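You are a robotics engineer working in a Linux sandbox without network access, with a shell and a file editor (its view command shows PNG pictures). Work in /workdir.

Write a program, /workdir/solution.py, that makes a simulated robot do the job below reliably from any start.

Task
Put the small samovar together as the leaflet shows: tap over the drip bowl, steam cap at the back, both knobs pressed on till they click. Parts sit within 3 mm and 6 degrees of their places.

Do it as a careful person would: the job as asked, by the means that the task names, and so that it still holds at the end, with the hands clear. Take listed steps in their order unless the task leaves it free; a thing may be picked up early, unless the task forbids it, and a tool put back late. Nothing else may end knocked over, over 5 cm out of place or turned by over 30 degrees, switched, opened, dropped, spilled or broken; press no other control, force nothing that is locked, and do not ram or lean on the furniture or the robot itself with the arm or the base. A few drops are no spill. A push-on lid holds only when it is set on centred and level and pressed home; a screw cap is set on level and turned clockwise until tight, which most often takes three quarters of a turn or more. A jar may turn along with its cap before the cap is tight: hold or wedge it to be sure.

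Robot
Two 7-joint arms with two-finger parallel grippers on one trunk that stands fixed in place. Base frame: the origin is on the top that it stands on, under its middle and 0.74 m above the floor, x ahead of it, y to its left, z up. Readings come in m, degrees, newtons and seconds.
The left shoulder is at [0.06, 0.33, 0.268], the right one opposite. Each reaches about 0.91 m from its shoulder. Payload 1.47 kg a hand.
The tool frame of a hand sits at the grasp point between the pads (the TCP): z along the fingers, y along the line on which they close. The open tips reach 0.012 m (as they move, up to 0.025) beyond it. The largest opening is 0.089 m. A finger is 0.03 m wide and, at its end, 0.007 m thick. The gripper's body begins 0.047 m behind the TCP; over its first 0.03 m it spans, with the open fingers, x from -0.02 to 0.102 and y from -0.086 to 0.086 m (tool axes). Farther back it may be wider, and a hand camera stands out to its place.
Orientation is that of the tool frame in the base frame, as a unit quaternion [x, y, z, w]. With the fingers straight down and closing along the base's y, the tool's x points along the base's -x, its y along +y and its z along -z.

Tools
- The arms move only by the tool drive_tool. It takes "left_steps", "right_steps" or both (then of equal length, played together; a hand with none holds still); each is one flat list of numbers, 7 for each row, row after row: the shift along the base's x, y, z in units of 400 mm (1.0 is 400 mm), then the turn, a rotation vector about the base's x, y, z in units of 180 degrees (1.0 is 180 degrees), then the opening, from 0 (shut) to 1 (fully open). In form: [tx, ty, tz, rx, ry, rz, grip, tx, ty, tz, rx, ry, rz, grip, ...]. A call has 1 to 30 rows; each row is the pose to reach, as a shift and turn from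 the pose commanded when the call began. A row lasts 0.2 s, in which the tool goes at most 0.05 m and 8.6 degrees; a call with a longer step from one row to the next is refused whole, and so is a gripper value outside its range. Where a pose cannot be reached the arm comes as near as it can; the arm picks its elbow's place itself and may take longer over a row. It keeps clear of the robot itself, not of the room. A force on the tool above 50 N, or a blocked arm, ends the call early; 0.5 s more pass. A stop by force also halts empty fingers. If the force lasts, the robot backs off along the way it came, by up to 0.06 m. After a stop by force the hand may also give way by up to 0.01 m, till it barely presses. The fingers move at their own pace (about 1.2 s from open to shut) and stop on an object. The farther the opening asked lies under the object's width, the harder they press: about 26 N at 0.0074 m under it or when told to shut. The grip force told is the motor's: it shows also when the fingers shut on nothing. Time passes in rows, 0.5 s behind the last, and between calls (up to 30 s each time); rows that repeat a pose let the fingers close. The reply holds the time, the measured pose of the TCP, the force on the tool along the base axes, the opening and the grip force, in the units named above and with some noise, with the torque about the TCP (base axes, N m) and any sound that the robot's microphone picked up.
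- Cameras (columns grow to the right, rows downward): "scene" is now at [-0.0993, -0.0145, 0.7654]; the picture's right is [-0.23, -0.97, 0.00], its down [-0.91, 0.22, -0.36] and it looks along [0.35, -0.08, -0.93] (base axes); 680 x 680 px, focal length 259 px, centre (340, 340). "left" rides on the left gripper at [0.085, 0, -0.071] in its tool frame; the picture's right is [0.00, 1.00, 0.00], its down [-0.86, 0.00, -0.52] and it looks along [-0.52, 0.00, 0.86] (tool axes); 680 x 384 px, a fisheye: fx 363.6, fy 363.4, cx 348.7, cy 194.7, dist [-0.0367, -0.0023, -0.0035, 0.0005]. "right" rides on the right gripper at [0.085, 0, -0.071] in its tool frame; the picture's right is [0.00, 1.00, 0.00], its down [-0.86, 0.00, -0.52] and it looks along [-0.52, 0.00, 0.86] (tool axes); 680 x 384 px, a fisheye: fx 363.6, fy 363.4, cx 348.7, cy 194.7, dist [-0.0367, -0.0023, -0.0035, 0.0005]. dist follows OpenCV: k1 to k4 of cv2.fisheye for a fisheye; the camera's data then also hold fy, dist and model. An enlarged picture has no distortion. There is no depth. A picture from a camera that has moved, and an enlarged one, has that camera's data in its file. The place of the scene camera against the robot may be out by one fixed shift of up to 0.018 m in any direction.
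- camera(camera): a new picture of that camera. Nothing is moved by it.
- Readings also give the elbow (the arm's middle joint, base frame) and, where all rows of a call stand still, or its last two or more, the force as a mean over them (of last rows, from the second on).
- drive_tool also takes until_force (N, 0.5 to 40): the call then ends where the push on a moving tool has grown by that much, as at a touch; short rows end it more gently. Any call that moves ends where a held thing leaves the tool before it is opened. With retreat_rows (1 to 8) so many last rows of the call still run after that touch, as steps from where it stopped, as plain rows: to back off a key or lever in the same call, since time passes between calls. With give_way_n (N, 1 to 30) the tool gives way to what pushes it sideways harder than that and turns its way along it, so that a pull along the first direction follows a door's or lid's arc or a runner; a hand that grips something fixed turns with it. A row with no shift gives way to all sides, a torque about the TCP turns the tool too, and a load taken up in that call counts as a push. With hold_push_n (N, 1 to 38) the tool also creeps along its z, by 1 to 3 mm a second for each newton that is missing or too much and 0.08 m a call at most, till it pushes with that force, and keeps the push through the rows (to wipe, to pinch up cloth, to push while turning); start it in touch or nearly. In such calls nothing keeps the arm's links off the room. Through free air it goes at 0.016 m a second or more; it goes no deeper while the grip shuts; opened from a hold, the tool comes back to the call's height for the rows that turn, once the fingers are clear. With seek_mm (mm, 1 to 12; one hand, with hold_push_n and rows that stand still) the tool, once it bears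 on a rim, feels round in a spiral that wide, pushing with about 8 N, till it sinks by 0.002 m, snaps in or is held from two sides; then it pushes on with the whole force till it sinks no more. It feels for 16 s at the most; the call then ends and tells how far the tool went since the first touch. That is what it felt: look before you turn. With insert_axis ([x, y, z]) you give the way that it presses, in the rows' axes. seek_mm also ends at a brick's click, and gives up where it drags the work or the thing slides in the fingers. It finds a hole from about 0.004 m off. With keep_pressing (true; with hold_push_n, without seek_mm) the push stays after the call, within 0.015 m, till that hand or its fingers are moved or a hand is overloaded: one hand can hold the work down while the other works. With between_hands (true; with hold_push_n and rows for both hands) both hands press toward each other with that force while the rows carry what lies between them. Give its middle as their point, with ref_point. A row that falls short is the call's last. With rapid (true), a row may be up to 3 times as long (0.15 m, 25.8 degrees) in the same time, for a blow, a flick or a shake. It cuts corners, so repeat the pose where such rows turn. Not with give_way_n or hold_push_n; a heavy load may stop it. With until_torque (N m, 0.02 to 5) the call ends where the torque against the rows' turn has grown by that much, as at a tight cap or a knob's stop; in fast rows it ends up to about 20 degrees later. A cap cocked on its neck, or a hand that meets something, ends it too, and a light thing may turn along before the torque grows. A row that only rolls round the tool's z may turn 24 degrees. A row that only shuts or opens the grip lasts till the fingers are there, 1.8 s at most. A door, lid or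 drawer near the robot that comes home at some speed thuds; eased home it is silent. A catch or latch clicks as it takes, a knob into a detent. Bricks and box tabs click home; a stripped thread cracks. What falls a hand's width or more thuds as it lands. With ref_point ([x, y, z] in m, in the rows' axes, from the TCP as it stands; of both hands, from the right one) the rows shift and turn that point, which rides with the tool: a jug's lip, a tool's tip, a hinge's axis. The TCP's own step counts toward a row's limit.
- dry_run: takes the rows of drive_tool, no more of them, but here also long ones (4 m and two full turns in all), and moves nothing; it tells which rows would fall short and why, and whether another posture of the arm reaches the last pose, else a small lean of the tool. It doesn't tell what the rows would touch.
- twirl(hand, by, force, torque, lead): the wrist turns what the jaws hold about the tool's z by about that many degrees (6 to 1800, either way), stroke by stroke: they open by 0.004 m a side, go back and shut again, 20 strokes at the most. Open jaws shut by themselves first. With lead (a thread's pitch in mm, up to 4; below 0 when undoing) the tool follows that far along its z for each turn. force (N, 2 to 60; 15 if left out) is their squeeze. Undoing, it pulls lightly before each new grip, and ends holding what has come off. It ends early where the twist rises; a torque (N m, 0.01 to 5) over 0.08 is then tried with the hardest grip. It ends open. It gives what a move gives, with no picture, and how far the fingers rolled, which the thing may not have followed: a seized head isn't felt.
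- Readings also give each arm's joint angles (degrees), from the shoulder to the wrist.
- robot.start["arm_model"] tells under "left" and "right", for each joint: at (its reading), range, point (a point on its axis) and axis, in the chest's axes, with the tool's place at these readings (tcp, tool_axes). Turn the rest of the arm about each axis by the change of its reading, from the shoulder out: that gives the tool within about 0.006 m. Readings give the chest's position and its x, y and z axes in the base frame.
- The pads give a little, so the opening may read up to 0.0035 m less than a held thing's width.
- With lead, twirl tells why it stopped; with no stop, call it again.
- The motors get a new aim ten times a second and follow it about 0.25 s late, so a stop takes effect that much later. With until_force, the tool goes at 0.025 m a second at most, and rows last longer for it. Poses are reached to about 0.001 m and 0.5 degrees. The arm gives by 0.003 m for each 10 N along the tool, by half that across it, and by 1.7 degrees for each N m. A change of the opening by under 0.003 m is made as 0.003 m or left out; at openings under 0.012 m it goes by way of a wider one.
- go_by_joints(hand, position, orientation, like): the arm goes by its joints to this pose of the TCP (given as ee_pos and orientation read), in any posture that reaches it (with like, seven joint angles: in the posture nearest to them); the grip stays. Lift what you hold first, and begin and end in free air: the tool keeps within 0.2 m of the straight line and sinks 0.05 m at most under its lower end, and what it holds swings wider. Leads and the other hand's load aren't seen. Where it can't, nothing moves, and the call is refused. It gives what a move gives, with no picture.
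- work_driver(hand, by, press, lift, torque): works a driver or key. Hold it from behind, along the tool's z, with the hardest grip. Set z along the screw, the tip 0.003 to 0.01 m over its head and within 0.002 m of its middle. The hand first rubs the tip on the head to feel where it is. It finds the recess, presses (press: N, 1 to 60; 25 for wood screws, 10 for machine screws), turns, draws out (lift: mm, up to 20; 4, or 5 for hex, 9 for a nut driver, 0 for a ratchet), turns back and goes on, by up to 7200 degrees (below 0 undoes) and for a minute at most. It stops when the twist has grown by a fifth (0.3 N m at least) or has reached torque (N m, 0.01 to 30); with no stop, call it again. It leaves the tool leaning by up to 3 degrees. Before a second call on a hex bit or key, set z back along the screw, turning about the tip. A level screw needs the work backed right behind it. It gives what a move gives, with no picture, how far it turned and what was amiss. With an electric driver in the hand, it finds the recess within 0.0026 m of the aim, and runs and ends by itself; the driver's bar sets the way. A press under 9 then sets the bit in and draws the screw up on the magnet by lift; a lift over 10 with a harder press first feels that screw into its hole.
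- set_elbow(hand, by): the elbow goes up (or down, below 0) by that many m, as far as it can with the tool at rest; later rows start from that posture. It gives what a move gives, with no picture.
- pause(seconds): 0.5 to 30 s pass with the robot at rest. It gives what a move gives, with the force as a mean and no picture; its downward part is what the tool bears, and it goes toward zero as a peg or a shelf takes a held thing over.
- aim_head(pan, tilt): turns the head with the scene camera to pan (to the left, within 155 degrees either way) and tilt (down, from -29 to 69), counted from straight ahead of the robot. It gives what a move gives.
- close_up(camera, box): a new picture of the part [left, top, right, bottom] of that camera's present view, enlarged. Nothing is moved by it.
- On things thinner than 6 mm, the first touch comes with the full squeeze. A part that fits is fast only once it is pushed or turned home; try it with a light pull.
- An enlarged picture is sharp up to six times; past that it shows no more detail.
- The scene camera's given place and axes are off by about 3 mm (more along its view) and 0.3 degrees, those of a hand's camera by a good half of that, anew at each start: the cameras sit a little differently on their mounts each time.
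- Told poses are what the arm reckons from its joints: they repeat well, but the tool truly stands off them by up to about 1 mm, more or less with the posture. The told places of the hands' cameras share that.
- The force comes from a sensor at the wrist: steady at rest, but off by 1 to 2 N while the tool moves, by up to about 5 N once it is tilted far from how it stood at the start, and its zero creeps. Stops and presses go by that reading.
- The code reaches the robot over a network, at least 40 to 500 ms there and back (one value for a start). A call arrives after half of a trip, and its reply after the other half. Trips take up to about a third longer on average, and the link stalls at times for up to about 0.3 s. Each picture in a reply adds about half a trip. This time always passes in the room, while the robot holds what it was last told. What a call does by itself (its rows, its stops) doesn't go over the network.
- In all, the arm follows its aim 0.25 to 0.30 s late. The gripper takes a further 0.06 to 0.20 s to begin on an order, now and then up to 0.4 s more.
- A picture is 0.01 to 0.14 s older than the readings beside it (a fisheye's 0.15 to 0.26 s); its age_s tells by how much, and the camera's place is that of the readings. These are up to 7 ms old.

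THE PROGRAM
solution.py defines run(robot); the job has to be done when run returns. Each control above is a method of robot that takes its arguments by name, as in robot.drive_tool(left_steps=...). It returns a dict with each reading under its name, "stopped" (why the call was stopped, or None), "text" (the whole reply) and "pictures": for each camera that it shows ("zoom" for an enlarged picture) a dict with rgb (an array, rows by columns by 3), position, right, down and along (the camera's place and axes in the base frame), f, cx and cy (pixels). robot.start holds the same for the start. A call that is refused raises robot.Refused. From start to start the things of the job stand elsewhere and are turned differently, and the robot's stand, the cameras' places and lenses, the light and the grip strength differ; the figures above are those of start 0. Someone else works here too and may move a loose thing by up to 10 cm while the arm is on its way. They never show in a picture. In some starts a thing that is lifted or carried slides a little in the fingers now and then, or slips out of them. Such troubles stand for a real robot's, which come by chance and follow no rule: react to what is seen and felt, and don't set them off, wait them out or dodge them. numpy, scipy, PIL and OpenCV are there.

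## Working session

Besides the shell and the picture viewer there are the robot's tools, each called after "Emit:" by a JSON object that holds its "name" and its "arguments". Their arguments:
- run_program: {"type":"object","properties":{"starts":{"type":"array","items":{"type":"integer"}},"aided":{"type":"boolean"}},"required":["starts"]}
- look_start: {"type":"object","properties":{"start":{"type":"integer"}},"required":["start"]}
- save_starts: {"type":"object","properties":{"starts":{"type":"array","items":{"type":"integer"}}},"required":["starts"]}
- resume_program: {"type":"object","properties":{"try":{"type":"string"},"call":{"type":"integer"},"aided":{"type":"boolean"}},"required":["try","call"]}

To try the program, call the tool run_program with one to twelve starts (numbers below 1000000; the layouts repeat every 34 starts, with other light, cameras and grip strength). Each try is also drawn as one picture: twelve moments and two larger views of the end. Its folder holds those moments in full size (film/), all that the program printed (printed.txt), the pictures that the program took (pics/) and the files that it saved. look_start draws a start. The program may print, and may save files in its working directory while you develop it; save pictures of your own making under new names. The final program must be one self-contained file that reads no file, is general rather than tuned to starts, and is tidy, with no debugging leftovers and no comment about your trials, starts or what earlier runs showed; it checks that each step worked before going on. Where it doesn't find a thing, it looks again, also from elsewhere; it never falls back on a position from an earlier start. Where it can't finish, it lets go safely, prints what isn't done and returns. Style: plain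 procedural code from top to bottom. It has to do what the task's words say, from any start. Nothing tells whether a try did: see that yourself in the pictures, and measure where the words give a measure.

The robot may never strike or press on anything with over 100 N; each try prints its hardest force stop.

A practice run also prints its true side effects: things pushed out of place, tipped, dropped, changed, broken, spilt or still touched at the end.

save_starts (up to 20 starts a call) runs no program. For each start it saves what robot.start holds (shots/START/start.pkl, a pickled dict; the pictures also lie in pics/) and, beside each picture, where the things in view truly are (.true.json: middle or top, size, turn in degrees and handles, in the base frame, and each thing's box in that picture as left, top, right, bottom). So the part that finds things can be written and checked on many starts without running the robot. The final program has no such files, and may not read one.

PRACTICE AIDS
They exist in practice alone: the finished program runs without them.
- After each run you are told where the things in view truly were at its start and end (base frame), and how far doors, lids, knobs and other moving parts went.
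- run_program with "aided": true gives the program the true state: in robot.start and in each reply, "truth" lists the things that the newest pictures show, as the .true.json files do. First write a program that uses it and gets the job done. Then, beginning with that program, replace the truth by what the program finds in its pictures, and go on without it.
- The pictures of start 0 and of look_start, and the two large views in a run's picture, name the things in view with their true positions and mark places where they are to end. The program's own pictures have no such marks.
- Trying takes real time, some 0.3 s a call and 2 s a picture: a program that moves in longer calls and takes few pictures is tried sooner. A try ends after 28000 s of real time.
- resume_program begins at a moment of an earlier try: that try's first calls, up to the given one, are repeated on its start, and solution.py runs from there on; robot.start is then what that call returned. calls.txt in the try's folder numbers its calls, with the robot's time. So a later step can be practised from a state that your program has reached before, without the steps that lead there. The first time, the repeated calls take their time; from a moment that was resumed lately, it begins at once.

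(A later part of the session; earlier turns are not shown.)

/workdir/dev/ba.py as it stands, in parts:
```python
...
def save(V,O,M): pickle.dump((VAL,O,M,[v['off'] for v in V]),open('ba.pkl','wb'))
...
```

View /workdir/runs/046_start84/film.png

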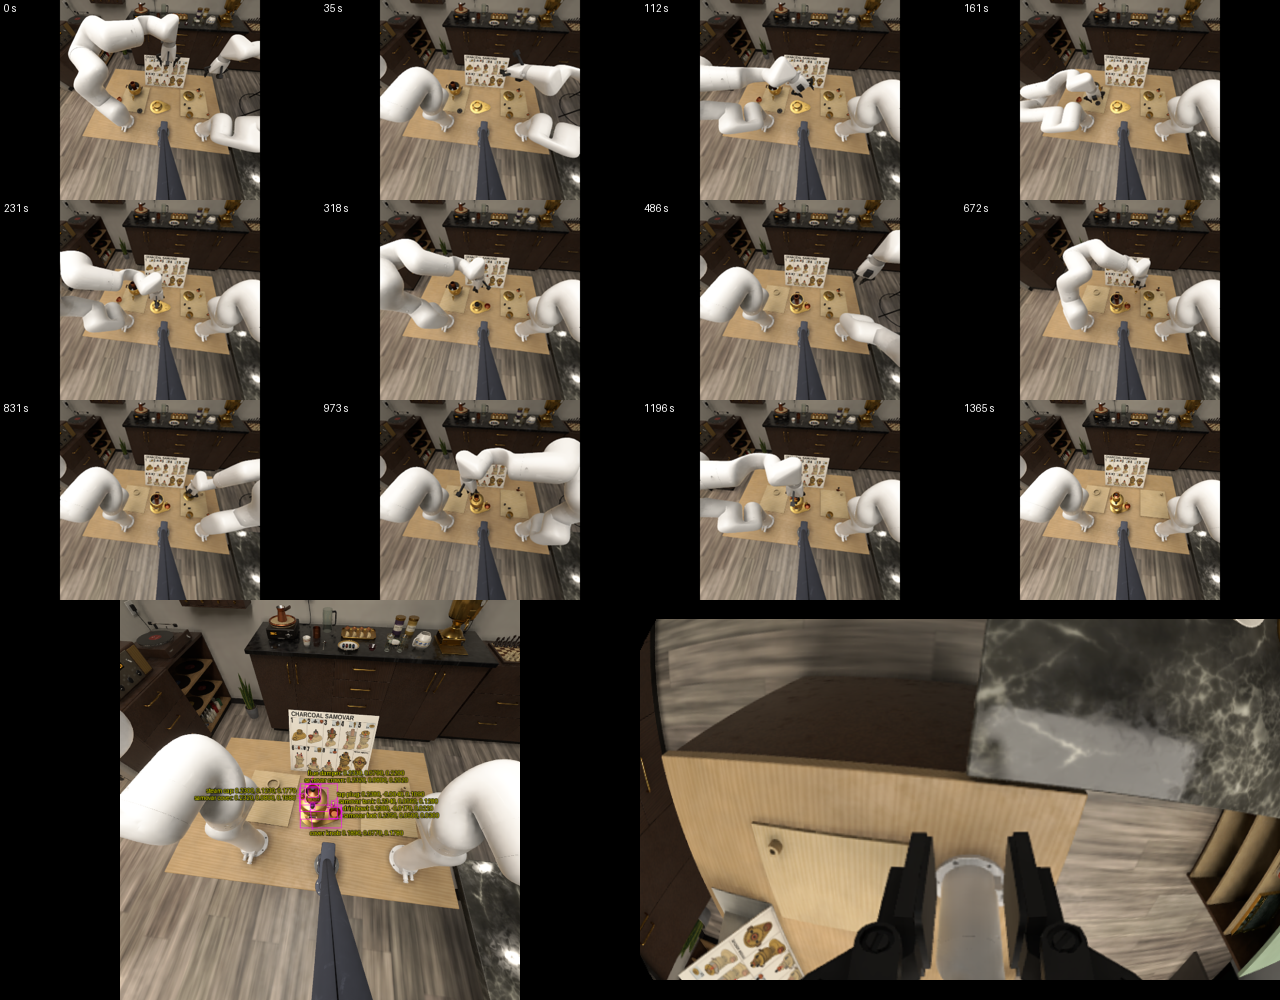

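View /tmp/a.png

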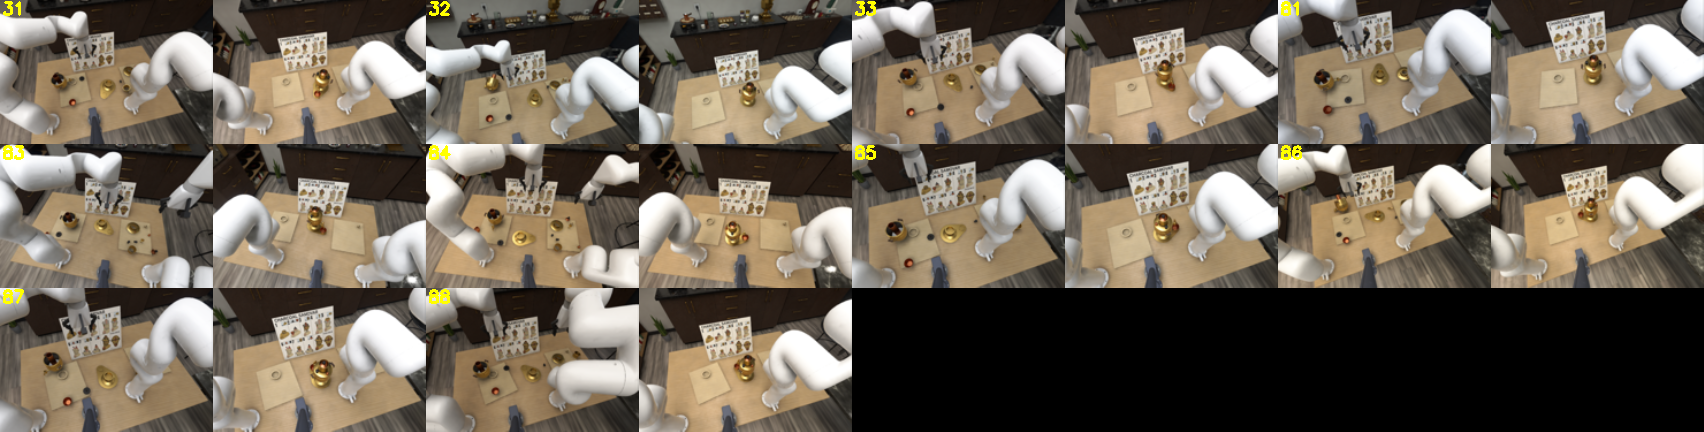

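```bash
cd /workdir && head -5 runs/046_start84/calls.txt | cut -c1-250; cat runs/046_start84/printed.txt; awk '{print $0}' runs/046_start84/calls.txt | grep -i -E "force|stop" | cut -c1-200 | head -10; grep -n -B32 -A22 "met something beside" solution.py
```

```text
1 1.1 s go_by_joints
2 2.4 s go_by_joints
3 4.0 s go_by_joints
4 5.7 s go_by_joints
5 7.3 s go_by_joints
the plug slipped out
the fingers met something beside the plug
the samovar is put together
1988-    """A Trouble after which the samovar has to be measured anew."""
1989-    the('foot')['measured'] = False
1990-    return Trouble(words)
1991-
1992-
1993-def look_round(hand):
1994-    """Makes sure that nothing near the hand has been moved while the arm was on its way."""
1995-    missing = gone(snap(hand))
1996-    if missing:
1997-        back_off(hand, 0.1)
1998-        unsteady()
1999-        for thing in missing:
2000-            thing['sought at'] = middle_of(thing)
2001-            search(thing)
2002-        raise Trouble(f"the {missing[0]['kind']} may have been moved")
2003-
2004-
2005-def pick(thing, plan):
2006-    hand, shape, grasp = plan['hand'], SHAPES[thing['kind']], plan['grasp']
2007-    tool = thing['pose'] @ grasp
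2008-    set_gap(hand, plan['width'] + SLACK + 4 * MM)
2009-    hover(hand, plan['joints'][0], shifted(tool, HOVER * back_way(tool)))
2010-    look_round(hand)
2011-    view = snap(hand, round_about(middle_of(thing), shape['radius'] + 5 * MM))
2012-    move, found = fit([(shape, thing['pose'])], [view], 3 * MM, [MM, MM, 0.2 * MM, 0.2, 0.2, 0.5],
2013-                      solids(tall(others_than(thing))))
2014-    if found < 0.45:
2015-        raise Trouble(f"the {thing['kind']} isn't where it was")
2016-    thing['pose'], tool = move @ thing['pose'], move @ tool
2017-    STATE[hand]['grip'] = (plan['width'] + SLACK) / OPEN
2018-    settle(hand, shifted(tool, 0.022 * back_way(tool)))
2019-    if line(hand, tool, 3 * MM, 1, until_force=6):
2020:        raise failure(hand, tool, f"the fingers met something beside the {thing['kind']}")
2021-    set_gap(hand, 0)
2022-    STATE[hand]['held'] = thing
2023-    rough, width = plan['aim']['rough'], reading(hand, 'width')
2024-    thing.update({'in hand': inv(grasp), 'as taken': inv(grasp), 'made out': not rough,
2025-                  'width': width if rough else plan['width']})
2026-    if not (2.5 * MM if rough else plan['width'] - 4.5 * MM) < width < plan['width'] + 2.5 * MM:
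2027-        let_go(hand)
2028-        raise failure(hand, tool, f"the {thing['kind']} wasn't gripped right")
2029-    drive(hand, lift_poses(thing, tool))
2030-    thing.update({'at seat': False, 'pose': tool_now(hand) @ thing['in hand']})
2031-    if not holding(hand):
2032-        raise Trouble(f"the {thing['kind']} slipped out")
2033-
2034-
2035-def look_at_held(hand, also=np.zeros((0, 3))):
2036-    """Measures how the part sits in the fingers, from a view that also shows some other points."""
2037-    thing, tool = STATE[hand]['held'], tool_now(hand)
2038-    shape, p = SHAPES[thing['kind']], tool @ thing['as taken']
2039-    middle, spin = spot(p, shape['middle']), 1.5 * (thing['kind'] in ('tank', 'cover'))
2040-    view = snap(hand, np.vstack([round_about(middle, shape['radius'] + 6 * MM), also]))
2041-    ways = np.zeros((6, 6))
2042-    ways[:3, :3] = tool[:3, :3].T * [[0.8 * MM], [0.3 * MM], [0.7 * MM]]
--
2092-    for attempt, gap in enumerate((0.014, 0.006, 0.006)):
2093-        tool = goal @ pose((thing['depth'] + gap) * UP) @ inv(thing['in hand'])
2094-        settle(hand, tool)
2095-        seat = round_about(goal[:3, 3], SHAPES[thing['kind']]['radius'] + 0.015)
2096-        view = check_hold(thing, plan, seat)
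2097-        seen = goal @ inv(planned) @ parent['pose']
2098-        spin = np.r_[np.radians(np.cross(UP, goal[:3, 3] - seen[:3, 3])), UP]
2099-        ways = np.vstack([np.diag([0.7 * MM, 0.7 * MM, 0.2 * MM, 0.1, 0.1, 0])[:5], 0.6 * spin])
2100-        move, found = fit([(SHAPES[parent['kind']], seen)], [view], 2.5 * MM, ways,
2101-                          solids(tall(others_than(parent))), goal[:3, 3])
2102-        if found < 0.5:
2103-            raise mismatch(f"the {parent['kind']} isn't where it was")
2104-        goal = move @ goal
2105-        off = inv(goal) @ tool @ thing['in hand']
2106-        if attempt and norm(off[:2, 3]) < 1.5 * MM and angle(off[:3, 2], UP) < 2:
2107-            break
2108-    return goal
2109-
2110-
2111-def steady(tank, plan):
2112-    """Takes hold of the tank's flue, so that the tank can't rock."""
2113-    hand, tool = plan['hand'], plan['tool']
2114-    set_gap(hand, plan['width'] + SLACK + 4 * MM)
2115-    hover(hand, plan['joints'], shifted(tool, HOVER * back_way(tool)))
2116-    view = snap(hand, round_about(middle_of(tank), SHAPES['tank']['radius']))
2117-    move, found = fit(solids([tank]), [view], 3 * MM, [MM, MM, 0.2 * MM, 0.1, 0.1, 0.5],
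2118-                      solids(tall(others_than(tank))))
2119-    if found < 0.45:
2120-        raise mismatch("the tank isn't where it was")
2121-    tool = move @ tool
2122-    settle(hand, shifted(tool, 0.022 * back_way(tool)))
2123-    if line(hand, tool, 3 * MM, 1, until_force=5):
2124:        raise failure(hand, tool, 'the fingers met something beside the flue')
2125-    set_gap(hand, 0)
2126-    STATE['steadying'] = hand
2127-    stand_by(hand, 0)
2128-    if abs(reading(hand, 'width') - plan['width']) > 4.5 * MM:
2129-        raise mismatch("the flue wasn't gripped right")
2130-
2131-
2132-def unsteady():
2133-    """Lets go of the flue, once the other arm is out of the way."""
2134-    hand = STATE['steadying']
2135-    if hand:
2136-        park(other_hand(hand))
2137-        set_gap(hand, GRIPS['tank'][0][1] * MM + SLACK + 4 * MM)
2138-        STATE['steadying'] = None
2139-        take_over(hand)
2140-        back_off(hand)
2141-
2142-
2143-def push_home(hand, thing, zero, floor, most):
2144-    """Pushes down in steps till a knob snaps on, or the tool stands fast at the floor height.
2145-
2146-    zero is the force in free air. The side force is kept small and toward the samovar's axis,
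```

```bash
cd /workdir && cp solution.py dev/good_046.py && ls runs/046_start84/pics | grep png | tr '\n' ' ' | cut -c1-3000; echo; awk '$2>480 && $2<800 {printf "%s:%s:%s ", $1,$2,substr($4,1,5)}' runs/046_start84/calls.txt; sed -n '/^def drive(/,/^def /p;/^def line(/,/^def /p;/^def failure(/,/^def /p' solution.py
```

```text
000_left.png 000_right.png 000_scene.png 023_zoom.png 025_right.png 030_right.png 033_right.png 037_right.png 049_zoom.png 052_left.png 056_left.png 060_left.png 063_left.png 068_zoom.png 074_zoom.png 084_zoom.png 091_zoom.png 094_left.png 099_left.png 1001_zoom.png 1006_zoom.png 106_left.png 115_zoom.png 122_zoom.png 138_left.png 139_zoom.png 155_left.png 157_zoom.png 159_zoom.png 163_zoom.png 169_zoom.png 176_zoom.png 186_zoom.png 191_zoom.png 201_left.png 202_zoom.png 224_left.png 226_zoom.png 228_zoom.png 232_zoom.png 238_zoom.png 243_zoom.png 249_zoom.png 254_zoom.png 259_left.png 260_zoom.png 275_left.png 277_zoom.png 279_zoom.png 282_zoom.png 289_zoom.png 294_zoom.png 303_zoom.png 308_zoom.png 319_zoom.png 327_right.png 328_zoom.png 349_zoom.png 354_zoom.png 359_right.png 364_right.png 372_right.png 377_zoom.png 382_zoom.png 387_right.png 388_zoom.png 397_zoom.png 402_zoom.png 412_right.png 413_zoom.png 432_right.png 446_zoom.png 452_zoom.png 467_left.png 468_zoom.png 483_left.png 484_zoom.png 494_zoom.png 500_zoom.png 506_zoom.png 516_right.png 517_zoom.png 532_right.png 534_zoom.png 536_zoom.png 551_zoom.png 566_zoom.png 572_zoom.png 578_zoom.png 584_zoom.png 596_zoom.png 601_zoom.png 605_right.png 606_zoom.png 624_right.png 626_zoom.png 628_zoom.png 632_zoom.png 638_zoom.png 645_zoom.png 652_zoom.png 657_zoom.png 667_right.png 668_zoom.png 693_right.png 695_zoom.png 697_zoom.png 705_zoom.png 713_zoom.png 720_zoom.png 725_zoom.png 730_zoom.png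 735_right.png 736_zoom.png 751_right.png 752_zoom.png 760_zoom.png 765_zoom.png 774_right.png 775_zoom.png 790_right.png 792_zoom.png 795_zoom.png 803_zoom.png 808_zoom.png 813_zoom.png 818_zoom.png 823_zoom.png 835_left.png 836_zoom.png 853_left.png 855_zoom.png 857_zoom.png 870_zoom.png 879_zoom.png 885_zoom.png 891_zoom.png 897_zoom.png 906_left.png 907_zoom.png 923_left.png 925_zoom.png 927_zoom.png 930_zoom.png 939_zoom.png 944_zoom.png 953_zoom.png 958_zoom.png 964_right.png 965_zoom.png 988_right.png 990_zoom.png 992_zoom.png 995_zoom.png 

323:481.1:go_by 324:482.0:drive 325:482.1:camer 326:484.2:go_by 327:485.9:go_by 328:487.6:go_by 329:489.3:go_by 330:491.0:go_by 331:491.9:drive 332:492.0:camer 333:495.8:go_by 334:497.3:go_by 335:498.9:go_by 336:499.8:drive 337:499.9:close 338:501.9:go_by 339:503.6:go_by 340:505.3:go_by 341:506.1:drive 342:506.3:close 343:514.0:drive 344:515.4:go_by 345:516.2:drive 346:516.4:camer 347:516.7:close 348:518.2:drive 349:520.8:drive 350:522.6:drive 351:524.0:go_by 352:525.5:go_by 353:526.9:go_by 354:528.3:go_by 355:529.2:drive 356:529.3:close 357:531.4:go_by 358:533.0:go_by 359:534.7:go_by 360:535.6:drive 361:535.7:close 362:544.9:drive 363:547.0:go_by 364:548.6:go_by 365:550.3:go_by 366:551.9:go_by 367:553.5:go_by 368:554.6:go_by 369:555.4:drive 370:555.6:camer 371:556.0:close 372:557.6:drive 373:560.1:drive 374:562.2:drive 375:564.1:drive 376:565.7:go_by 377:566.7:go_by 378:567.7:go_by 379:568.7:go_by 380:569.7:go_by 381:570.6:go_by 382:571.6:go_by 383:572.6:go_by 384:573.6:go_by 385:574.5:go_by 386:575.5:go_by 387:576.6:go_by 388:577.5:drive 389:577.6:camer 390:579.1:drive 391:581.1:drive 392:582.4:drive 393:583.9:drive 394:585.8:go_by 395:587.3:go_by 396:589.0:go_by 397:590.5:go_by 398:591.4:drive 399:593.8:go_by 400:595.5:go_by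 401:597.9:go_by 402:599.6:drive 403:599.7:close 404:601.7:go_by 405:603.4:go_by 406:605.0:go_by 407:605.9:drive 408:606.0:close 409:612.2:drive 410:616.7:go_by 411:618.0:go_by 412:619.8:go_by 413:621.4:go_by 414:623.2:go_by 415:625.6:go_by 416:627.2:go_by 417:628.8:go_by 418:630.5:go_by 419:632.5:go_by 420:633.8:go_by 421:635.2:go_by 422:636.0:drive 423:636.1:camer 424:636.4:close 425:637.9:drive 426:640.4:drive 427:642.2:drive 428:644.1:drive 429:646.1:go_by 430:647.4:go_by 431:648.6:go_by 432:649.9:go_by 433:651.1:go_by 434:652.4:go_by 435:653.6:go_by 436:655.0:go_by 437:655.9:drive 438:656.0:camer 439:656.4:close 440:658.0:drive 441:660.3:drive 442:661.5:drive 443:663.8:drive 444:665.2:go_by 445:666.6:go_by 446:668.0:go_by 447:669.1:go_by 448:670.0:drive 449:670.1:close 450:672.1:go_by 451:673.8:go_by 452:675.4:go_by 453:676.3:drive 454:676.4:close 455:684.4:drive 456:686.3:go_by 457:687.9:go_by 458:688.9:go_by 459:689.8:drive 460:690.0:close 461:691.5:drive 462:694.0:drive 463:695.7:drive 464:697.0:drive 465:699.0:go_by 466:701.4:go_by 467:703.8:go_by 468:705.9:go_by 469:706.8:drive 470:706.9:camer 471:707.3:close 472:708.9:drive 473:711.4:drive 474:713.1:drive 475:715.1:drive 476:716.3:go_by 477:717.4:go_by 478:718.6:go_by 479:719.8:go_by 480:720.9:go_by 481:722.0:go_by 482:723.2:go_by 483:724.3:go_by 484:725.2:drive 485:725.3:camer 486:726.7:drive 487:726.8:close 488:728.2:drive 489:728.4:close 490:729.7:drive 491:732.4:drive 492:733.6:drive 493:734.9:drive 494:736.2:drive 495:737.5:drive 496:738.8:drive 497:740.1:drive 498:741.3:drive 499:742.6:drive 500:743.9:drive 501:745.2:drive 502:746.5:drive 503:746.6:close 504:748.3:drive 505:749.8:drive 506:752.2:go_by 507:754.0:go_by 508:756.4:go_by 509:758.0:go_by 510:759.7:drive 511:761.2:drive 512:762.7:drive 513:764.1:go_by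 514:765.6:go_by 515:767.0:go_by 516:768.7:go_by 517:769.6:drive 518:769.7:close 519:771.8:go_by 520:773.2:go_by 521:774.9:go_by 522:776.1:go_by 523:777.0:drive 524:777.1:close 525:779.8:go_by 526:781.3:go_by 527:782.8:go_by 528:784.6:go_by 529:785.5:drive 530:785.6:close 531:787.3:go_by 532:788.5:go_by 533:789.6:go_by 534:790.5:drive 535:790.6:close 536:793.0:go_by 537:793.9:go_by 538:795.5:go_by 539:797.9:go_by 540:799.5:go_by def failure(hand, tool, words):
    """A Trouble at a tool pose, which later plans then shun."""
    STATE[hand]['failed'].append(tool)
    return Trouble(words)


def others_than(*these):
def drive(hand, poses, **options):
    """Takes the tool through poses, one a row. Returns why it stopped early, if it did."""
    me = STATE[hand]
    for first in range(0, len(poses), 30):
        rows, aim = np.array(poses[first:first + 30]), me['aim']
        steps = np.c_[(rows[:, :3, 3] - aim[:3, 3]) / 0.4,
                      rotvec(rows[:, :3, :3] @ aim[:3, :3].T) / np.pi,
                      np.full(len(rows), me['grip'])]
        reply = STATE['robot'].drive_tool(**{hand + '_steps': steps.ravel().tolist()}, **options)
        STATE['reply'], me['aim'] = reply, rows[-1]
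        if reply['stopped'] or 'out of reach' in reply['text']:
            way = np.concatenate([between(a, b, 0.2 * MM, 0.5) for a, b in zip([aim, *rows], rows)])
            now = tool_now(hand)
            off = norm(way[:, :3, 3] - now[:3, 3]) + turn_between(way, now) * MM / 5
            me['aim'] = way[np.argmin(off)]
            return reply['stopped'] or 'out of reach'
    return None


def line(hand, goal, length=0.02, rest=0, **options):
def line(hand, goal, length=0.02, rest=0, **options):
    poses = list(between(STATE[hand]['aim'], goal, length, 6)) + [goal] * rest
    return drive(hand, poses, **options)


def settle(hand, goal):
```

```bash
cd /workdir && python - <<'E'
from PIL import Image, ImageDraw
names='327_right 328_zoom 349_zoom 354_zoom 359_right 364_right 372_right 377_zoom 382_zoom 387_right 388_zoom 397_zoom 402_zoom 412_right 413_zoom 432_right'.split()
W,H=420,300
S=Image.new('RGB',(W*4,H*4))
for i,n in enumerate(names):
    im=Image.open(f'runs/046_start84/pics/{n}.png').convert('RGB'); im.thumbnail((W,H))
    ImageDraw.Draw(im).text((4,4),n,fill=(255,0,0)); S.paste(im,(i%4*W,i//4*H))
S.save('/tmp/b.png')
E
```

```text
(no output)
```

View /tmp/b.png

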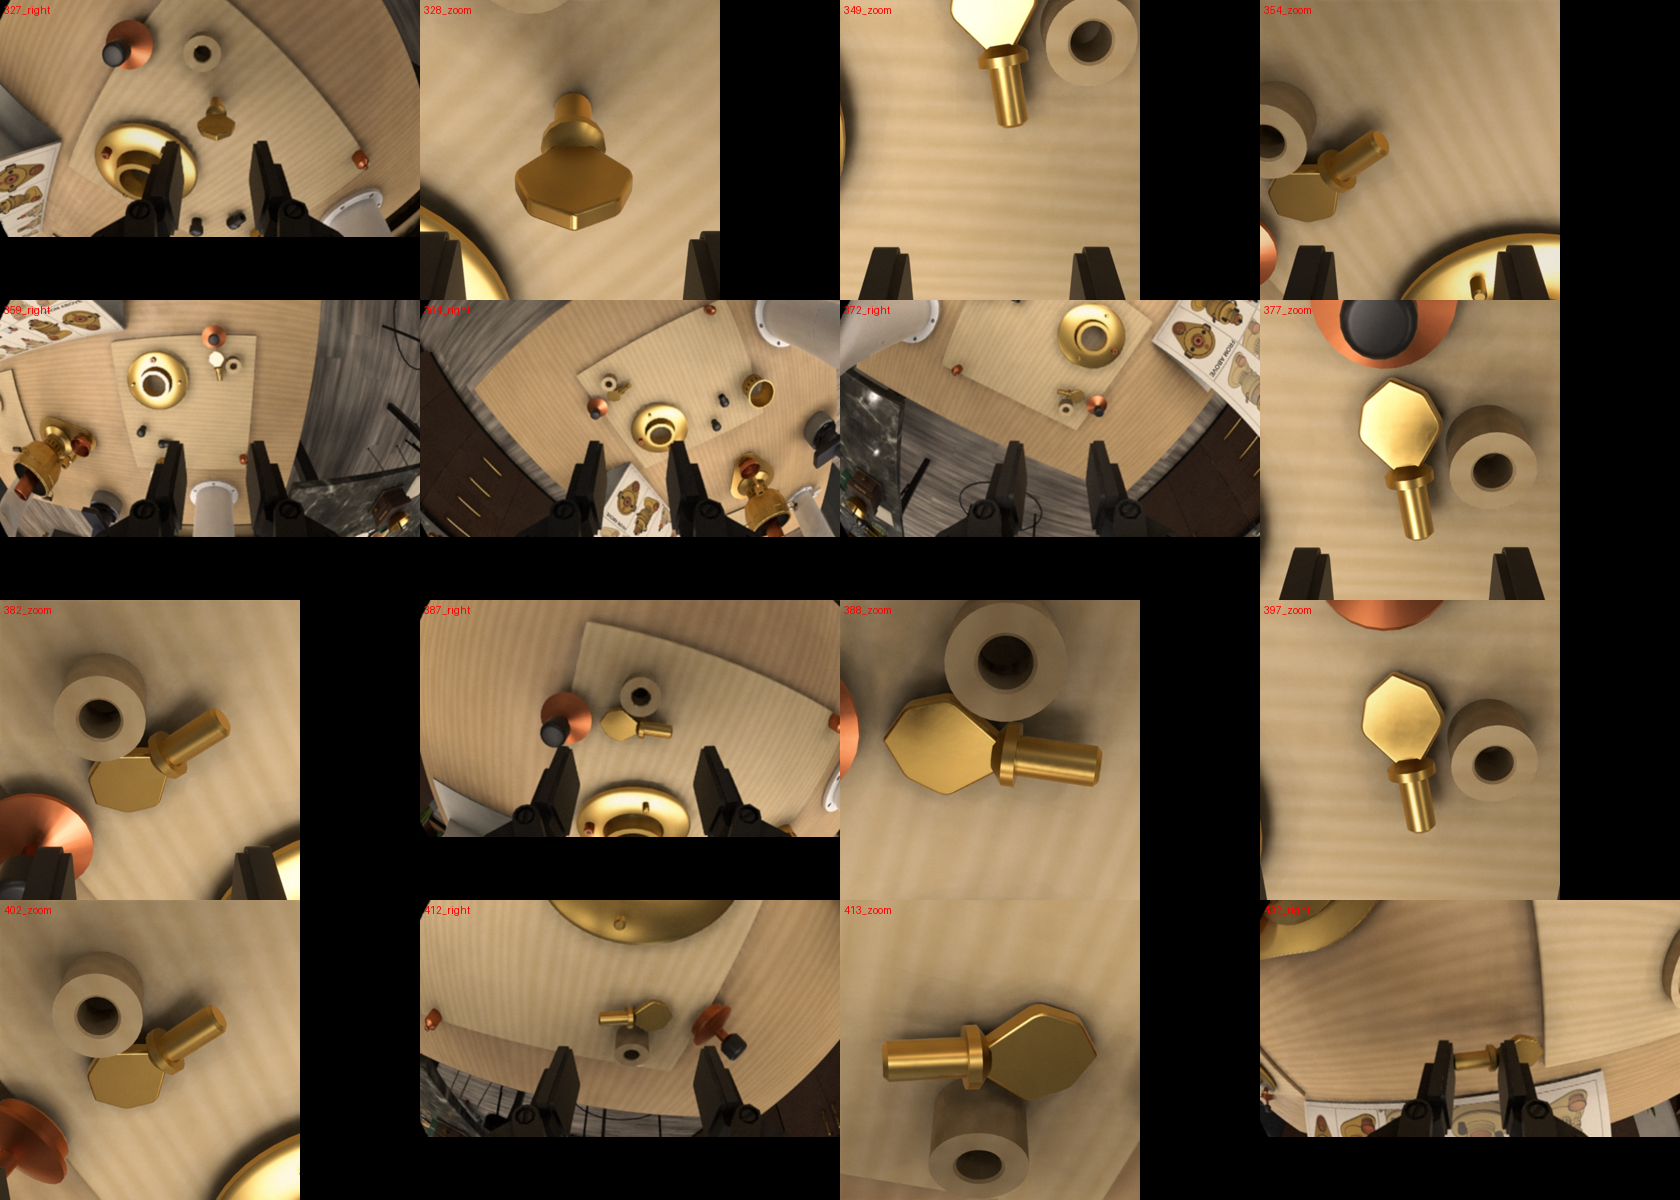

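```bash
cd /workdir && sed -n '/^def push_home(/,/^def /p' dev/good_046.py; grep -n "^def " src/i_plan.py; sed -n '/^def plan_part(/,/^def /p;/^def choose(/,/^def /p' src/i_plan.py; cat > solution.py <<'E'
def run(robot):
    print(robot.start['stopped'])
    print(robot.start['text'][:900])
E
```

```text
def push_home(hand, thing, zero, floor, most):
    """Pushes down in steps till a knob snaps on, or the tool stands fast at the floor height.

    zero is the force in free air. The side force is kept small and toward the samovar's axis,
    so that the part doesn't cock and the tank doesn't rock. Tells whether there was a snap.
    """
    me, snapped = STATE[hand], False
    lean = outward(thing) * (0 if thing['kind'] == 'plug' else 0.15)
    for _ in range(40):
        force, before = reading(hand, 'force') - zero, tool_now(hand)[2, 3]
        side = np.clip(force * [1, 1, 0] - max(0, force[2] - 6) * lean, -4, 4)
        why = drive(hand, [shifted(me['aim'], (0.3 * side - 2 * UP) * MM)] * 3)
        force, now = reading(hand, 'force') - zero, tool_now(hand)[2, 3]
        snapped = 'snap' in str(STATE['reply'].get('heard'))
        stalled = before - now < 0.4 * MM and force[2] > 9
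        fast = thing['kind'] != 'knob' and now < floor + 1.5 * MM and stalled
        if why or snapped or fast or force[2] > most or now < floor - 4 * MM:
            break
    line(hand, tool_now(hand), 4 * MM, 1)
    return snapped


def insert(thing, plan):
32:def back_way(tools):
38:def fallen_tank(thing):
42:def lift_poses(thing, tool):
55:def hand_gaps(tools, gap, room, ways, steps):
66:def tightness(gaps):
70:def lean_cost(tools):
77:def list_grasps(kind):
95:def rough_grasps(thing):
108:def best_attitudes(holds, widths, aim):
119:def free_grasps(thing, aim, hands):
154:def held_grasps(thing, aim):
163:def free_ends(grasp, aim, room):
176:def plan_move(thing, aim, hands=HANDS):
218:def plan_steady(tank, plan, early):
249:def seat_pose(thing):
253:def outward(thing):
258:def seat_aim(thing):
269:def floor_levels(points):
279:def table_aim(thing, tilts, hands=HANDS):
318:def table_plan(thing, hands=HANDS):
332:def plug_plan(plug):
349:def choose_plan(thing):
```

Emit:
{"name": "resume_program", "arguments": {"try": "046_start84", "call": 349}}

```text
start 84: the program ran to its end; ended at 521 s after 0 calls; force stops 0; side effects: sam damper is still touched; picture: runs/047_start84/film.png
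truly, at the start (base frame, m): samovar foot middle [0.235, 0.05, 0.03], turned 3.0 degrees; samovar tank middle [0.345, 0.318, 0.09], turned -92.0 degrees; drip bowl middle [0.258, 0.462, 0.021], turned -34.0 degrees; fire grate middle [0.169, 0.238, 0.026], turned 82.0 degrees; tap plug middle [0.375, -0.336, 0.036], turned -139.0 degrees; samovar cover middle [0.383, -0.23, 0.024], turned -90.0 degrees; steam cap middle [0.201, -0.396, 0.021], turned 14.0 degrees; samovar crown middle [0.173, -0.221, 0.029], turned 81.0 degrees; flue damper middle [0.461, -0.333, 0.029], turned -171.0 degrees; cover knob middle [0.278, -0.185, 0.022], turned -90.0 degrees; cover knob middle [0.246, -0.227, 0.019], turned 96.0 degrees; samovar leaflet middle [0.578, 0.035, 0.133], turned -90.0 degrees; samovar parts board middle [0.313, -0.275, 0.015], turned -90.0 degrees
truly, at the end (base frame, m): samovar foot middle [0.235, 0.05, 0.03], turned 3.0 degrees; samovar tank middle [0.234, 0.055, 0.128], turned 3.0 degrees; drip bowl middle [0.238, -0.017, 0.022], turned -80.0 degrees; fire grate middle [0.233, 0.079, 0.053], turned 175.0 degrees; tap plug middle [0.409, -0.339, 0.016], turned -79.0 degrees; samovar cover middle [0.383, -0.23, 0.024], turned -90.0 degrees; steam cap middle [0.201, -0.396, 0.021], turned 14.0 degrees; samovar crown middle [0.173, -0.221, 0.029], turned 81.0 degrees; flue damper middle [0.463, -0.333, 0.029], turned -169.0 degrees; cover knob middle [0.278, -0.185, 0.022], turned -90.0 degrees; cover knob middle [0.245, -0.227, 0.019], turned 166.0 degrees; samovar parts board middle [0.313, -0.275, 0.015], turned -90.0 degrees; samovar leaflet middle [0.578, 0.035, 0.133], turned -90.0 degrees
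stopped in row 9 (right hand): the force on the tool changed by as much as was asked; the commanded pose now lies on the row's line, as far along as the tool got
clock: 520.8
left_ee_pos: [0.1014, 0.6634, 0.3593]
left_orientation: [0.748, 0.664, -0.001, 0.0]
left_force: [-0.3, -0.1, 0.3]
left_wrist_torque: [0.04, -0.04, 0.02]
left_width: 0.0515
left_gripper_force: 0.2
left_joint angles: [-80.2, -27.1, -2.0, 121.1, -1.0, 86.1, 1.2]
left_elbow: [0.043, 0.2451, 0.553]
right_ee_pos: [0.4079, -0.3356, 0.0394]
right_orientation: [0.789, -0.608, 0.071, 0.052]
right_force: [-0.4, 0.4, 0.5]
right_wrist_torque: [-0.07, 0.0, 0.01]
right_width: 0.0627
right_gripper_force: 0.0
right_joint angles: [-2.8, -0.4, 4.1, 155.3, -24.2, 24.3, 98.4]
right_elbow: [0.1109, -0.3289, 0.5609]
right joints allow a turn about the tool's z of: [70.0, -270.0]
chest position: [0.0, -0.0, 0.268]
chest axes: [[1.0, 0.0, 0.0], [0.0, 1.0, 0.0], [0.0, 0.0, 1.0]]
head pan, tilt: [6.5, 62.1]
stopped in row 9 (right hand): the force on the tool changed by as much as was asked; the comma
```

```bash
cd /workdir && cp dev/good_046.py solution.py && cmp solution.py runs/046_start84/solution.py && echo restored
```

```text
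restored
```

```bash
cd /workdir && python - <<'E'
L=[l.split() for l in open('runs/046_start84/calls.txt')]
t=[float(l[1]) for l in L]; run=[]
for i,l in enumerate(L):
    if l[3]=='drive_tool': run.append((int(l[0]),round(t[i]-t[i-1],1)))
    else:
        if len(run)>4: print(run[0][0], [d for _,d in run])
        run=[]
E
sed -n '/^def insert(/,/^def /p' solution.py; sed -n 55,152p src/i_plan.py
```

```text
292 [1.5, 2.4, 1.5, 2.0, 1.7, 1.5]
490 [1.3, 2.7, 1.2, 1.3, 1.3, 1.3, 1.3, 1.3, 1.2, 1.3, 1.3, 1.3, 1.3]
646 [1.3, 3.4, 1.3, 1.3, 1.3, 1.2, 1.7]
741 [1.3, 2.2, 1.3, 1.3, 1.3, 1.3, 1.0]
802 [1.3, 2.2, 1.2, 1.3, 1.3, 1.3, 1.3, 1.3, 1.2, 1.3, 1.3, 1.7]
def insert(thing, plan):
    """Sets the held part in, with a firm push if it has entered its seat but sits tight."""
    hand, depth, kind = plan['hand'], thing['depth'], thing['kind']
    hover(hand, plan['joints'][1], shifted(plan['end'], (depth + 0.025) * UP))
    look_round(hand)
    goal, thing['snapped'] = line_up(thing, plan), False

    def tool_at(height, aside=np.zeros(3)):
        return shifted(goal @ pose(height * UP) @ inv(thing['in hand']), aside)

    def height():
        return (inv(goal) @ tool_now(hand) @ thing['in hand'])[2, 3]

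    across = unit(plan['end'][:3, 1] * [1, 1, 0]) * 1.6 * MM
    for a, b in ((0, 0), (0, 1), (0, -1), (1, 0), (-1, 0), (0, 2), (0, -2)):
        aside = a * across + b * np.cross(across, UP)
        settle(hand, tool_at(depth + 3 * MM, aside))
        zero = reading(hand, 'force')
        line(hand, tool_at(-5 * MM, aside), 1.5 * MM, until_force=5 + 2 * (kind == 'tank'))
        if not holding(hand) or height() < depth - 1.2 * MM:
            break
        line(hand, tool_at(depth + 3 * MM, aside), 2 * MM)
        look_at_held(hand)
    for attempt in range(3):
        if not holding(hand) or height() > depth - 1.2 * MM:
            raise mismatch(f"the {kind} didn't go in")
        if height() > 1.5 * MM or (attempt == 0 and kind in ('plug', 'cap', 'knob')):
            most = 24 if kind == 'knob' else 36
            thing['snapped'] = push_home(hand, thing, zero, tool_at(0)[2, 3], most)
        look_at_held(hand)
        if height() < 2.2 * MM or kind == 'knob':
            break
    home = thing['made out'] and -8 * MM < height() < (0.6 * depth if kind == 'knob' else 3 * MM)
    if not home and not thing['snapped']:
        raise mismatch(f"the {kind} doesn't go home")
    thing['pose'] = plan['end'] @ inv(plan['grasp']) @ pose(max(0, height()) * UP)
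    thing['at seat'], thing['fell'] = True, False
    let_go(hand)
    back_off(hand)


def press(knob):
def hand_gaps(tools, gap, room, ways, steps):
    """The hand's least gap to the room as it moves from each tool pose along its way."""
    balls, least = hand_balls(gap), np.full(len(tools), 0.005)
    balls = balls + np.outer(np.clip(-balls[:, 2] / 15, 0, 0.004), [0, 0, 0, 1])
    for step in steps:
        some = least > 0
        moved = shifted(tools, step * ways)[some]
        least[some] = np.minimum(least[some], room_gap(room, place_balls(moved, balls), 0.005))
    return least


def tightness(gaps):
    return np.where(gaps > TIGHT, 3 * np.maximum(0, 1 - gaps / (3.5 * MM)) ** 2, np.inf)


def lean_cost(tools):
    """A cost for a leaning tool, more if its camera hangs under it."""
    lean = angle(tools[..., :3, 2], -UP)
    cost = (lean / 50) ** 2 + 2 * tools[..., 2, 1] ** 2 + 0.5 * np.maximum(0, -tools[..., 2, 0])
    return np.where((lean < 81) & (np.abs(tools[..., 2, 1]) < 0.8), cost, np.inf)


def list_grasps(kind):
    """Ways to take a part: the tool's pose in its frame, the jaws' turn, the width and a cost."""
    rows = []
    for height, width, turns, extra in GRIPS[kind]:
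        most = 60 if kind == 'tank' else 165
        pitches = np.arange(-most, most + 1, 7.5 if width < 30 else 15)
        for pitch, aside, deep in grid(pitches, np.arange(-12, 13, 2), (3, 4.5, 6.5)):
            cost = extra + abs(pitch) / 60 + (aside / 10) ** 2 * (0.5 + width / 20)
            cost += {3: 1.5, 4.5: 0.3, 6.5: 0}[deep] + (abs(aside) > 10)
            rows += [(height, width, turn, pitch, aside, deep, cost) for turn in turns]
    height, width, turn, pitch, aside, deep, cost = np.array(rows).T
    askew = np.abs(np.sin(np.radians(turn) * 360 / KEYED.get(kind, 360)))
    cost += {'tank': 2.5, 'plug': 3}.get(kind, 0) * askew
    tools = pose(height[:, None] * MM * UP, about(UP, turn) @ about([0, 1, 0], pitch) @ DOWN)
    offset = np.c_[aside * MM, 0 * aside, deep * MM - tip_reach(width * MM)]
    return tools @ pose(offset), turn, width * MM, cost


def rough_grasps(thing):
    """Ways to take a part across its outline as it lies, in the form that list_grasps gives."""
    turn, pitch, aside, deep = grid(ANY_TURN, range(-60, 61, 10), range(-8, 9, 4), (0, 2, 4, 6)).T
    turns = about(UP, turn) @ about([0, 1, 0], pitch) @ DOWN
    corners = carry(thing['pose'], SHAPES[thing['kind']]['hull']) - middle_of(thing)
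    spans = corners @ turns[:, :, 1].T
    widths = np.minimum(np.ceil(np.ptp(spans, axis=0) / MM) * MM, OPEN - SLACK)
    offset = np.c_[aside * MM, (spans.max(0) + spans.min(0)) / 2, deep * MM - tip_reach(widths)]
    askew = np.sin(2 * np.radians(angle(turns[:, :, 1], thing['pose'][:3, 2])))
    cost = 3 * askew ** 2 + (aside / 8) ** 2 + (6 - deep) / 4
    return inv(thing['pose']) @ pose(middle_of(thing), turns) @ pose(offset), 0 * turn, widths, cost


def best_attitudes(holds, widths, aim):
    """For each hold, the one of an aim's attitudes that suits it best, and its cost."""
    tools = aim['attitudes'] @ holds[:, None]
    tips = np.tile(grid((-0.012, 0.012), (-1, 1), [0], [1]), (len(holds), 1, 1))
    tips[..., 1] *= widths[:, None] / 2 + 3.5 * MM
    tips[..., 2] = tip_reach(widths)[:, None] - 3.6 * MM
    gaps = np.einsum('nak,ntk->nat', tools[:, :, 2], tips).min(2) - 3.7 * MM - aim['floor']
    costs = aim['attitude costs'] + lean_cost(tools) + tightness(gaps)
    return aim['attitudes'][costs.argmin(1)], costs.min(1)


def free_grasps(thing, aim, hands):
    """The grasps that are clear where a part lies and that suit the aim, the best first."""
    listed = rough_grasps(thing) if aim['rough'] else list_grasps(thing['kind'])
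    grasps, turns, widths, costs = listed
    costs = costs + lean_cost(thing['pose'] @ grasps)
    if thing['kind'] == 'plug' and aim['seat']:
        costs[turns % 90 > 0] = np.inf
    if fallen_tank(thing):
        costs += 60 * (thing['pose'] @ grasps)[:, 2, 1] ** 2
    grasps, turns, widths, costs = (v[np.isfinite(costs)] for v in (grasps, turns, widths, costs))
    holds = grasps if aim['keyed'] else pose(turn=about(UP, -turns)) @ grasps
    attitudes, extra = best_attitudes(holds, widths, aim)
    costs, tools = costs + extra, thing['pose'] @ grasps
    room, rest, own = room_of(STATE['things']), room_of(others_than(thing)), room_of([thing])
    ranks = costs + np.min([reach_cost(hand, tools) for hand in hands], 0)
    order, found = np.argsort(ranks)[:np.isfinite(ranks).sum()], []
    columns = np.vstack([keep_out('left'), keep_out('right'), POLE + [0, 0, 0, 2 * MM]])
    for chunk in np.array_split(order, len(order) // 500 + 1):
        for width in np.unique(widths[chunk]):
            some = chunk[widths[chunk] == width]
            gaps = hand_gaps(tools[some], width + SLACK, room, back_way(tools[some]),
                             (0, 0.008, 0.02, HOVER))
            some, gaps = some[gaps > TIGHT], gaps[gaps > TIGHT]
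            for shut in {width, 0.018 if aim['rough'] else width}:
                gaps = np.minimum(gaps, hand_gaps(tools[some], shut, rest, UP, (0, 0.012)))
            gaps[hand_gaps(tools[some], width + 3 * MM, own, UP, [0]) < 0.5 * MM] = 0
            opened = place_balls(tools[some], hand_balls(width + SLACK))
            gaps[ball_gap(opened, columns) < 8 * MM] = 0
            found += [dict(grasp=grasps[i], width=width, stance=attitudes[i] @ holds[i], cost=cost)
                      for i, cost in zip(some, costs[some] + tightness(gaps)) if np.isfinite(cost)]
        if len(found) > 900:
            break
    return sorted(found, key=lambda g: g['cost'])
```

```bash
cd /workdir && sed -n '/^def press(/,/^def /p' solution.py; python - <<'E'
L=[l.split() for l in open('runs/046_start84/calls.txt')]
t=[float(l[1]) for l in L]; out=[]
for i,l in enumerate(L):
    d=round(t[i]-t[i-1],1)
    if l[3]=='drive_tool' and d>1.0: out.append(f'{l[0]}:{d}')
    elif l[3]=='camera': out.append('\n|cam')
print(' '.join(out))
E
```

```text
def press(knob):
    """Presses a knob that sits on its stud with the shut fingers. Tells whether it snapped on."""
    hand, room = STATE['active'], room_of(others_than(knob))
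    top = spot(knob['pose'], [0, 0, 0.025])
    tools = pose(top + tip_reach(0) * UP, about(UP, np.arange(0, 360, 15)) @ DOWN)
    costs = tightness(hand_gaps(tools, 0, room, UP, (-6 * MM, 0))) + reach_cost(hand, tools)
    costs += turn_between(tools, tool_now(hand)) / 200
    set_gap(hand, 0)
    if not go_to(hand, shifted(tools, 0.03 * UP)[np.argsort(costs)[:np.isfinite(costs).sum()]], 4):
        raise Trouble('the knob is out of reach for pressing')
    tool = tools[np.argmin(turn_between(tools, tool_now(hand)))]
    settle(hand, shifted(tool, 5 * MM * UP))
    snapped = push_home(hand, knob, reading(hand, 'force'), tool[2, 3] - 4 * MM, 38)
    back_off(hand)
    set_gap(hand, OPEN)
    return snapped


def recover(trouble):
12:1.7 16:1.7 17:1.8 19:2.8 
|cam 
|cam 
|cam 
|cam 39:1.9 41:2.6 
|cam 
|cam 
|cam 
|cam 
|cam 
|cam 
|cam 103:8.4 
|cam 118:1.5 119:2.4 120:1.7 121:1.9 
|cam 132:1.3 134:1.4 136:1.3 137:5.1 139:1.7 140:1.5 165:4.1 
|cam 175:1.4 176:2.5 177:2.0 178:1.9 
|cam 195:1.3 197:2.4 199:1.4 200:1.8 202:1.7 203:1.5 223:6.5 
|cam 228:1.6 229:2.5 230:2.0 231:2.1 
|cam 242:1.3 244:1.4 246:1.3 247:4.7 249:1.5 250:1.5 263:1.6 273:7.8 283:1.6 284:2.5 285:1.7 286:1.8 
|cam 292:1.5 293:2.4 294:1.5 295:2.0 296:1.7 297:1.5 300:1.7 301:1.5 302:1.5 
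|cam 
|cam 
|cam 343:7.7 
|cam 348:1.5 349:2.6 350:1.8 362:9.2 
|cam 372:1.6 373:2.5 374:2.1 375:1.9 
|cam 390:1.5 391:2.0 392:1.3 393:1.5 402:1.7 409:6.2 
|cam 425:1.5 426:2.5 427:1.8 428:1.9 
|cam 440:1.6 441:2.3 442:1.2 443:2.3 455:8.0 461:1.5 462:2.5 463:1.7 464:1.3 
|cam 472:1.6 473:2.5 474:1.7 475:2.0 
|cam 486:1.4 488:1.4 490:1.3 491:2.7 492:1.2 493:1.3 494:1.3 495:1.3 496:1.3 497:1.3 498:1.2 499:1.3 500:1.3 501:1.3 502:1.3 504:1.7 505:1.5 510:1.7 511:1.5 512:1.5 542:1.7 546:1.7 553:6.6 
|cam 558:1.6 559:2.5 560:1.7 561:1.9 
|cam 575:1.3 577:1.4 579:1.4 580:6.7 581:3.3 583:1.8 584:1.5 607:5.4 
|cam 618:1.5 619:2.5 620:1.5 621:2.0 
|cam 642:1.3 644:1.4 646:1.3 647:3.4 648:1.3 649:1.3 650:1.3 651:1.2 652:1.7 654:1.6 655:1.4 678:16.5 
|cam 684:1.5 685:2.5 686:1.4 687:1.9 
|cam 699:1.4 700:2.2 701:1.3 702:1.5 712:3.1 
|cam 722:1.5 723:2.5 724:1.7 725:1.9 
|cam 737:1.2 739:1.5 741:1.3 742:2.2 743:1.3 744:1.3 745:1.3 746:1.3 749:1.6 750:1.5 769:5.9 773:1.7 778:1.7 
|cam 781:1.5 782:2.6 783:1.6 784:2.1 
|cam 798:1.2 800:1.4 802:1.3 803:2.2 804:1.2 805:1.3 806:1.3 807:1.3 808:1.3 809:1.3 810:1.2 811:1.3 812:1.3 813:1.7 815:1.5 816:1.5 841:5.8 
|cam 851:1.5 852:2.5 853:1.7 854:1.9 
|cam 867:1.2 869:1.3 871:1.4 872:5.3 874:1.8 875:1.5 891:1.6 894:1.6 901:3.0 
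|cam 908:1.5 909:2.5 910:1.7 911:2.1 
|cam 930:1.2 932:1.5 934:1.4 935:2.9 937:1.6 938:1.4 952:1.7
```

```bash
cd /workdir && cat > solution.py <<'E'
def run(robot):
    s = robot.start
    print(s['stopped'], s['left_force'], s['right_force'], s.get('heard'))
E
```

```text
(no output)
```

Emit:
{"name": "resume_program", "arguments": {"try": "046_start84", "call": 501}}

```text
start 84: the program ran to its end; ended at 746 s after 0 calls; force stops 1, the hardest at 50 N; side effects: sam tank is still touched; sam key is still touched; picture: runs/048_start84/film.png
truly, at the start (base frame, m): samovar foot middle [0.235, 0.05, 0.03], turned 3.0 degrees; samovar tank middle [0.345, 0.318, 0.09], turned -92.0 degrees; drip bowl middle [0.258, 0.462, 0.021], turned -34.0 degrees; fire grate middle [0.169, 0.238, 0.026], turned 82.0 degrees; tap plug middle [0.375, -0.336, 0.036], turned -139.0 degrees; samovar cover middle [0.383, -0.23, 0.024], turned -90.0 degrees; steam cap middle [0.201, -0.396, 0.021], turned 14.0 degrees; samovar crown middle [0.173, -0.221, 0.029], turned 81.0 degrees; flue damper middle [0.461, -0.333, 0.029], turned -171.0 degrees; cover knob middle [0.278, -0.185, 0.022], turned -90.0 degrees; cover knob middle [0.246, -0.227, 0.019], turned 96.0 degrees; samovar leaflet middle [0.578, 0.035, 0.133], turned -90.0 degrees; samovar parts board middle [0.313, -0.275, 0.015], turned -90.0 degrees
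truly, at the end (base frame, m): samovar foot middle [0.235, 0.05, 0.03], turned 3.0 degrees; samovar tank middle [0.234, 0.055, 0.128], turned 3.0 degrees; drip bowl middle [0.238, -0.017, 0.022], turned -80.0 degrees; tap plug middle [0.238, -0.005, 0.109], turned -177.0 degrees; samovar cover middle [0.383, -0.23, 0.024], turned -90.0 degrees; steam cap middle [0.201, -0.396, 0.021], turned 14.0 degrees; samovar crown middle [0.173, -0.221, 0.029], turned 81.0 degrees; flue damper middle [0.476, -0.333, 0.025], turned -167.0 degrees; cover knob middle [0.278, -0.185, 0.022], turned -90.0 degrees; cover knob middle [0.245, -0.227, 0.019], turned 166.0 degrees; samovar parts board middle [0.313, -0.275, 0.015], turned -90.0 degrees; samovar tank board middle [0.304, 0.319, 0.011], turned -92.0 degrees; samovar leaflet middle [0.578, 0.035, 0.133], turned -90.0 degrees
None [-0.3, -2.3, 0.9] [-1.2, -1.7, 13.4] None
```

Emit:
{"name": "resume_program", "arguments": {"try": "046_start84", "call": 812}}

```text
start 84: the program ran to its end; ended at 1172 s after 0 calls; force stops 0; side effects: sam knob0 is still touched; picture: runs/049_start84/film.png
truly, at the start (base frame, m): samovar foot middle [0.235, 0.05, 0.03], turned 3.0 degrees; samovar tank middle [0.345, 0.318, 0.09], turned -92.0 degrees; drip bowl middle [0.258, 0.462, 0.021], turned -34.0 degrees; fire grate middle [0.169, 0.238, 0.026], turned 82.0 degrees; tap plug middle [0.375, -0.336, 0.036], turned -139.0 degrees; samovar cover middle [0.383, -0.23, 0.024], turned -90.0 degrees; steam cap middle [0.201, -0.396, 0.021], turned 14.0 degrees; samovar crown middle [0.173, -0.221, 0.029], turned 81.0 degrees; flue damper middle [0.461, -0.333, 0.029], turned -171.0 degrees; cover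 knob middle [0.278, -0.185, 0.022], turned -90.0 degrees; cover knob middle [0.246, -0.227, 0.019], turned 96.0 degrees; samovar leaflet middle [0.578, 0.035, 0.133], turned -90.0 degrees; samovar parts board middle [0.313, -0.275, 0.015], turned -90.0 degrees
truly, at the end (base frame, m): samovar foot middle [0.235, 0.05, 0.03], turned 3.0 degrees; samovar tank middle [0.235, 0.056, 0.128], turned 3.0 degrees; drip bowl middle [0.238, -0.017, 0.022], turned -80.0 degrees; tap plug middle [0.238, -0.004, 0.109], turned -177.0 degrees; samovar cover middle [0.234, 0.081, 0.168], turned -5.0 degrees; steam cap middle [0.408, -0.245, 0.018], turned 128.0 degrees; samovar crown middle [0.173, -0.221, 0.029], turned 81.0 degrees; flue damper middle [0.476, -0.333, 0.025], turned -167.0 degrees; cover knob middle [0.189, 0.076, 0.186], turned 172.0 degrees; samovar tank board middle [0.304, 0.319, 0.011], turned -92.0 degrees; samovar leaflet middle [0.578, 0.035, 0.133], turned -90.0 degrees; samovar parts board middle [0.313, -0.275, 0.015], turned -90.0 degrees
None [-1.2, -2.0, 15.6] [-0.2, 0.4, 0.1] None
```

```bash
cd /workdir && cp dev/good_046.py solution.py && cmp solution.py runs/046_start84/solution.py && echo restored && wc -l solution.py
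```

```text
restored
2330 solution.py
```

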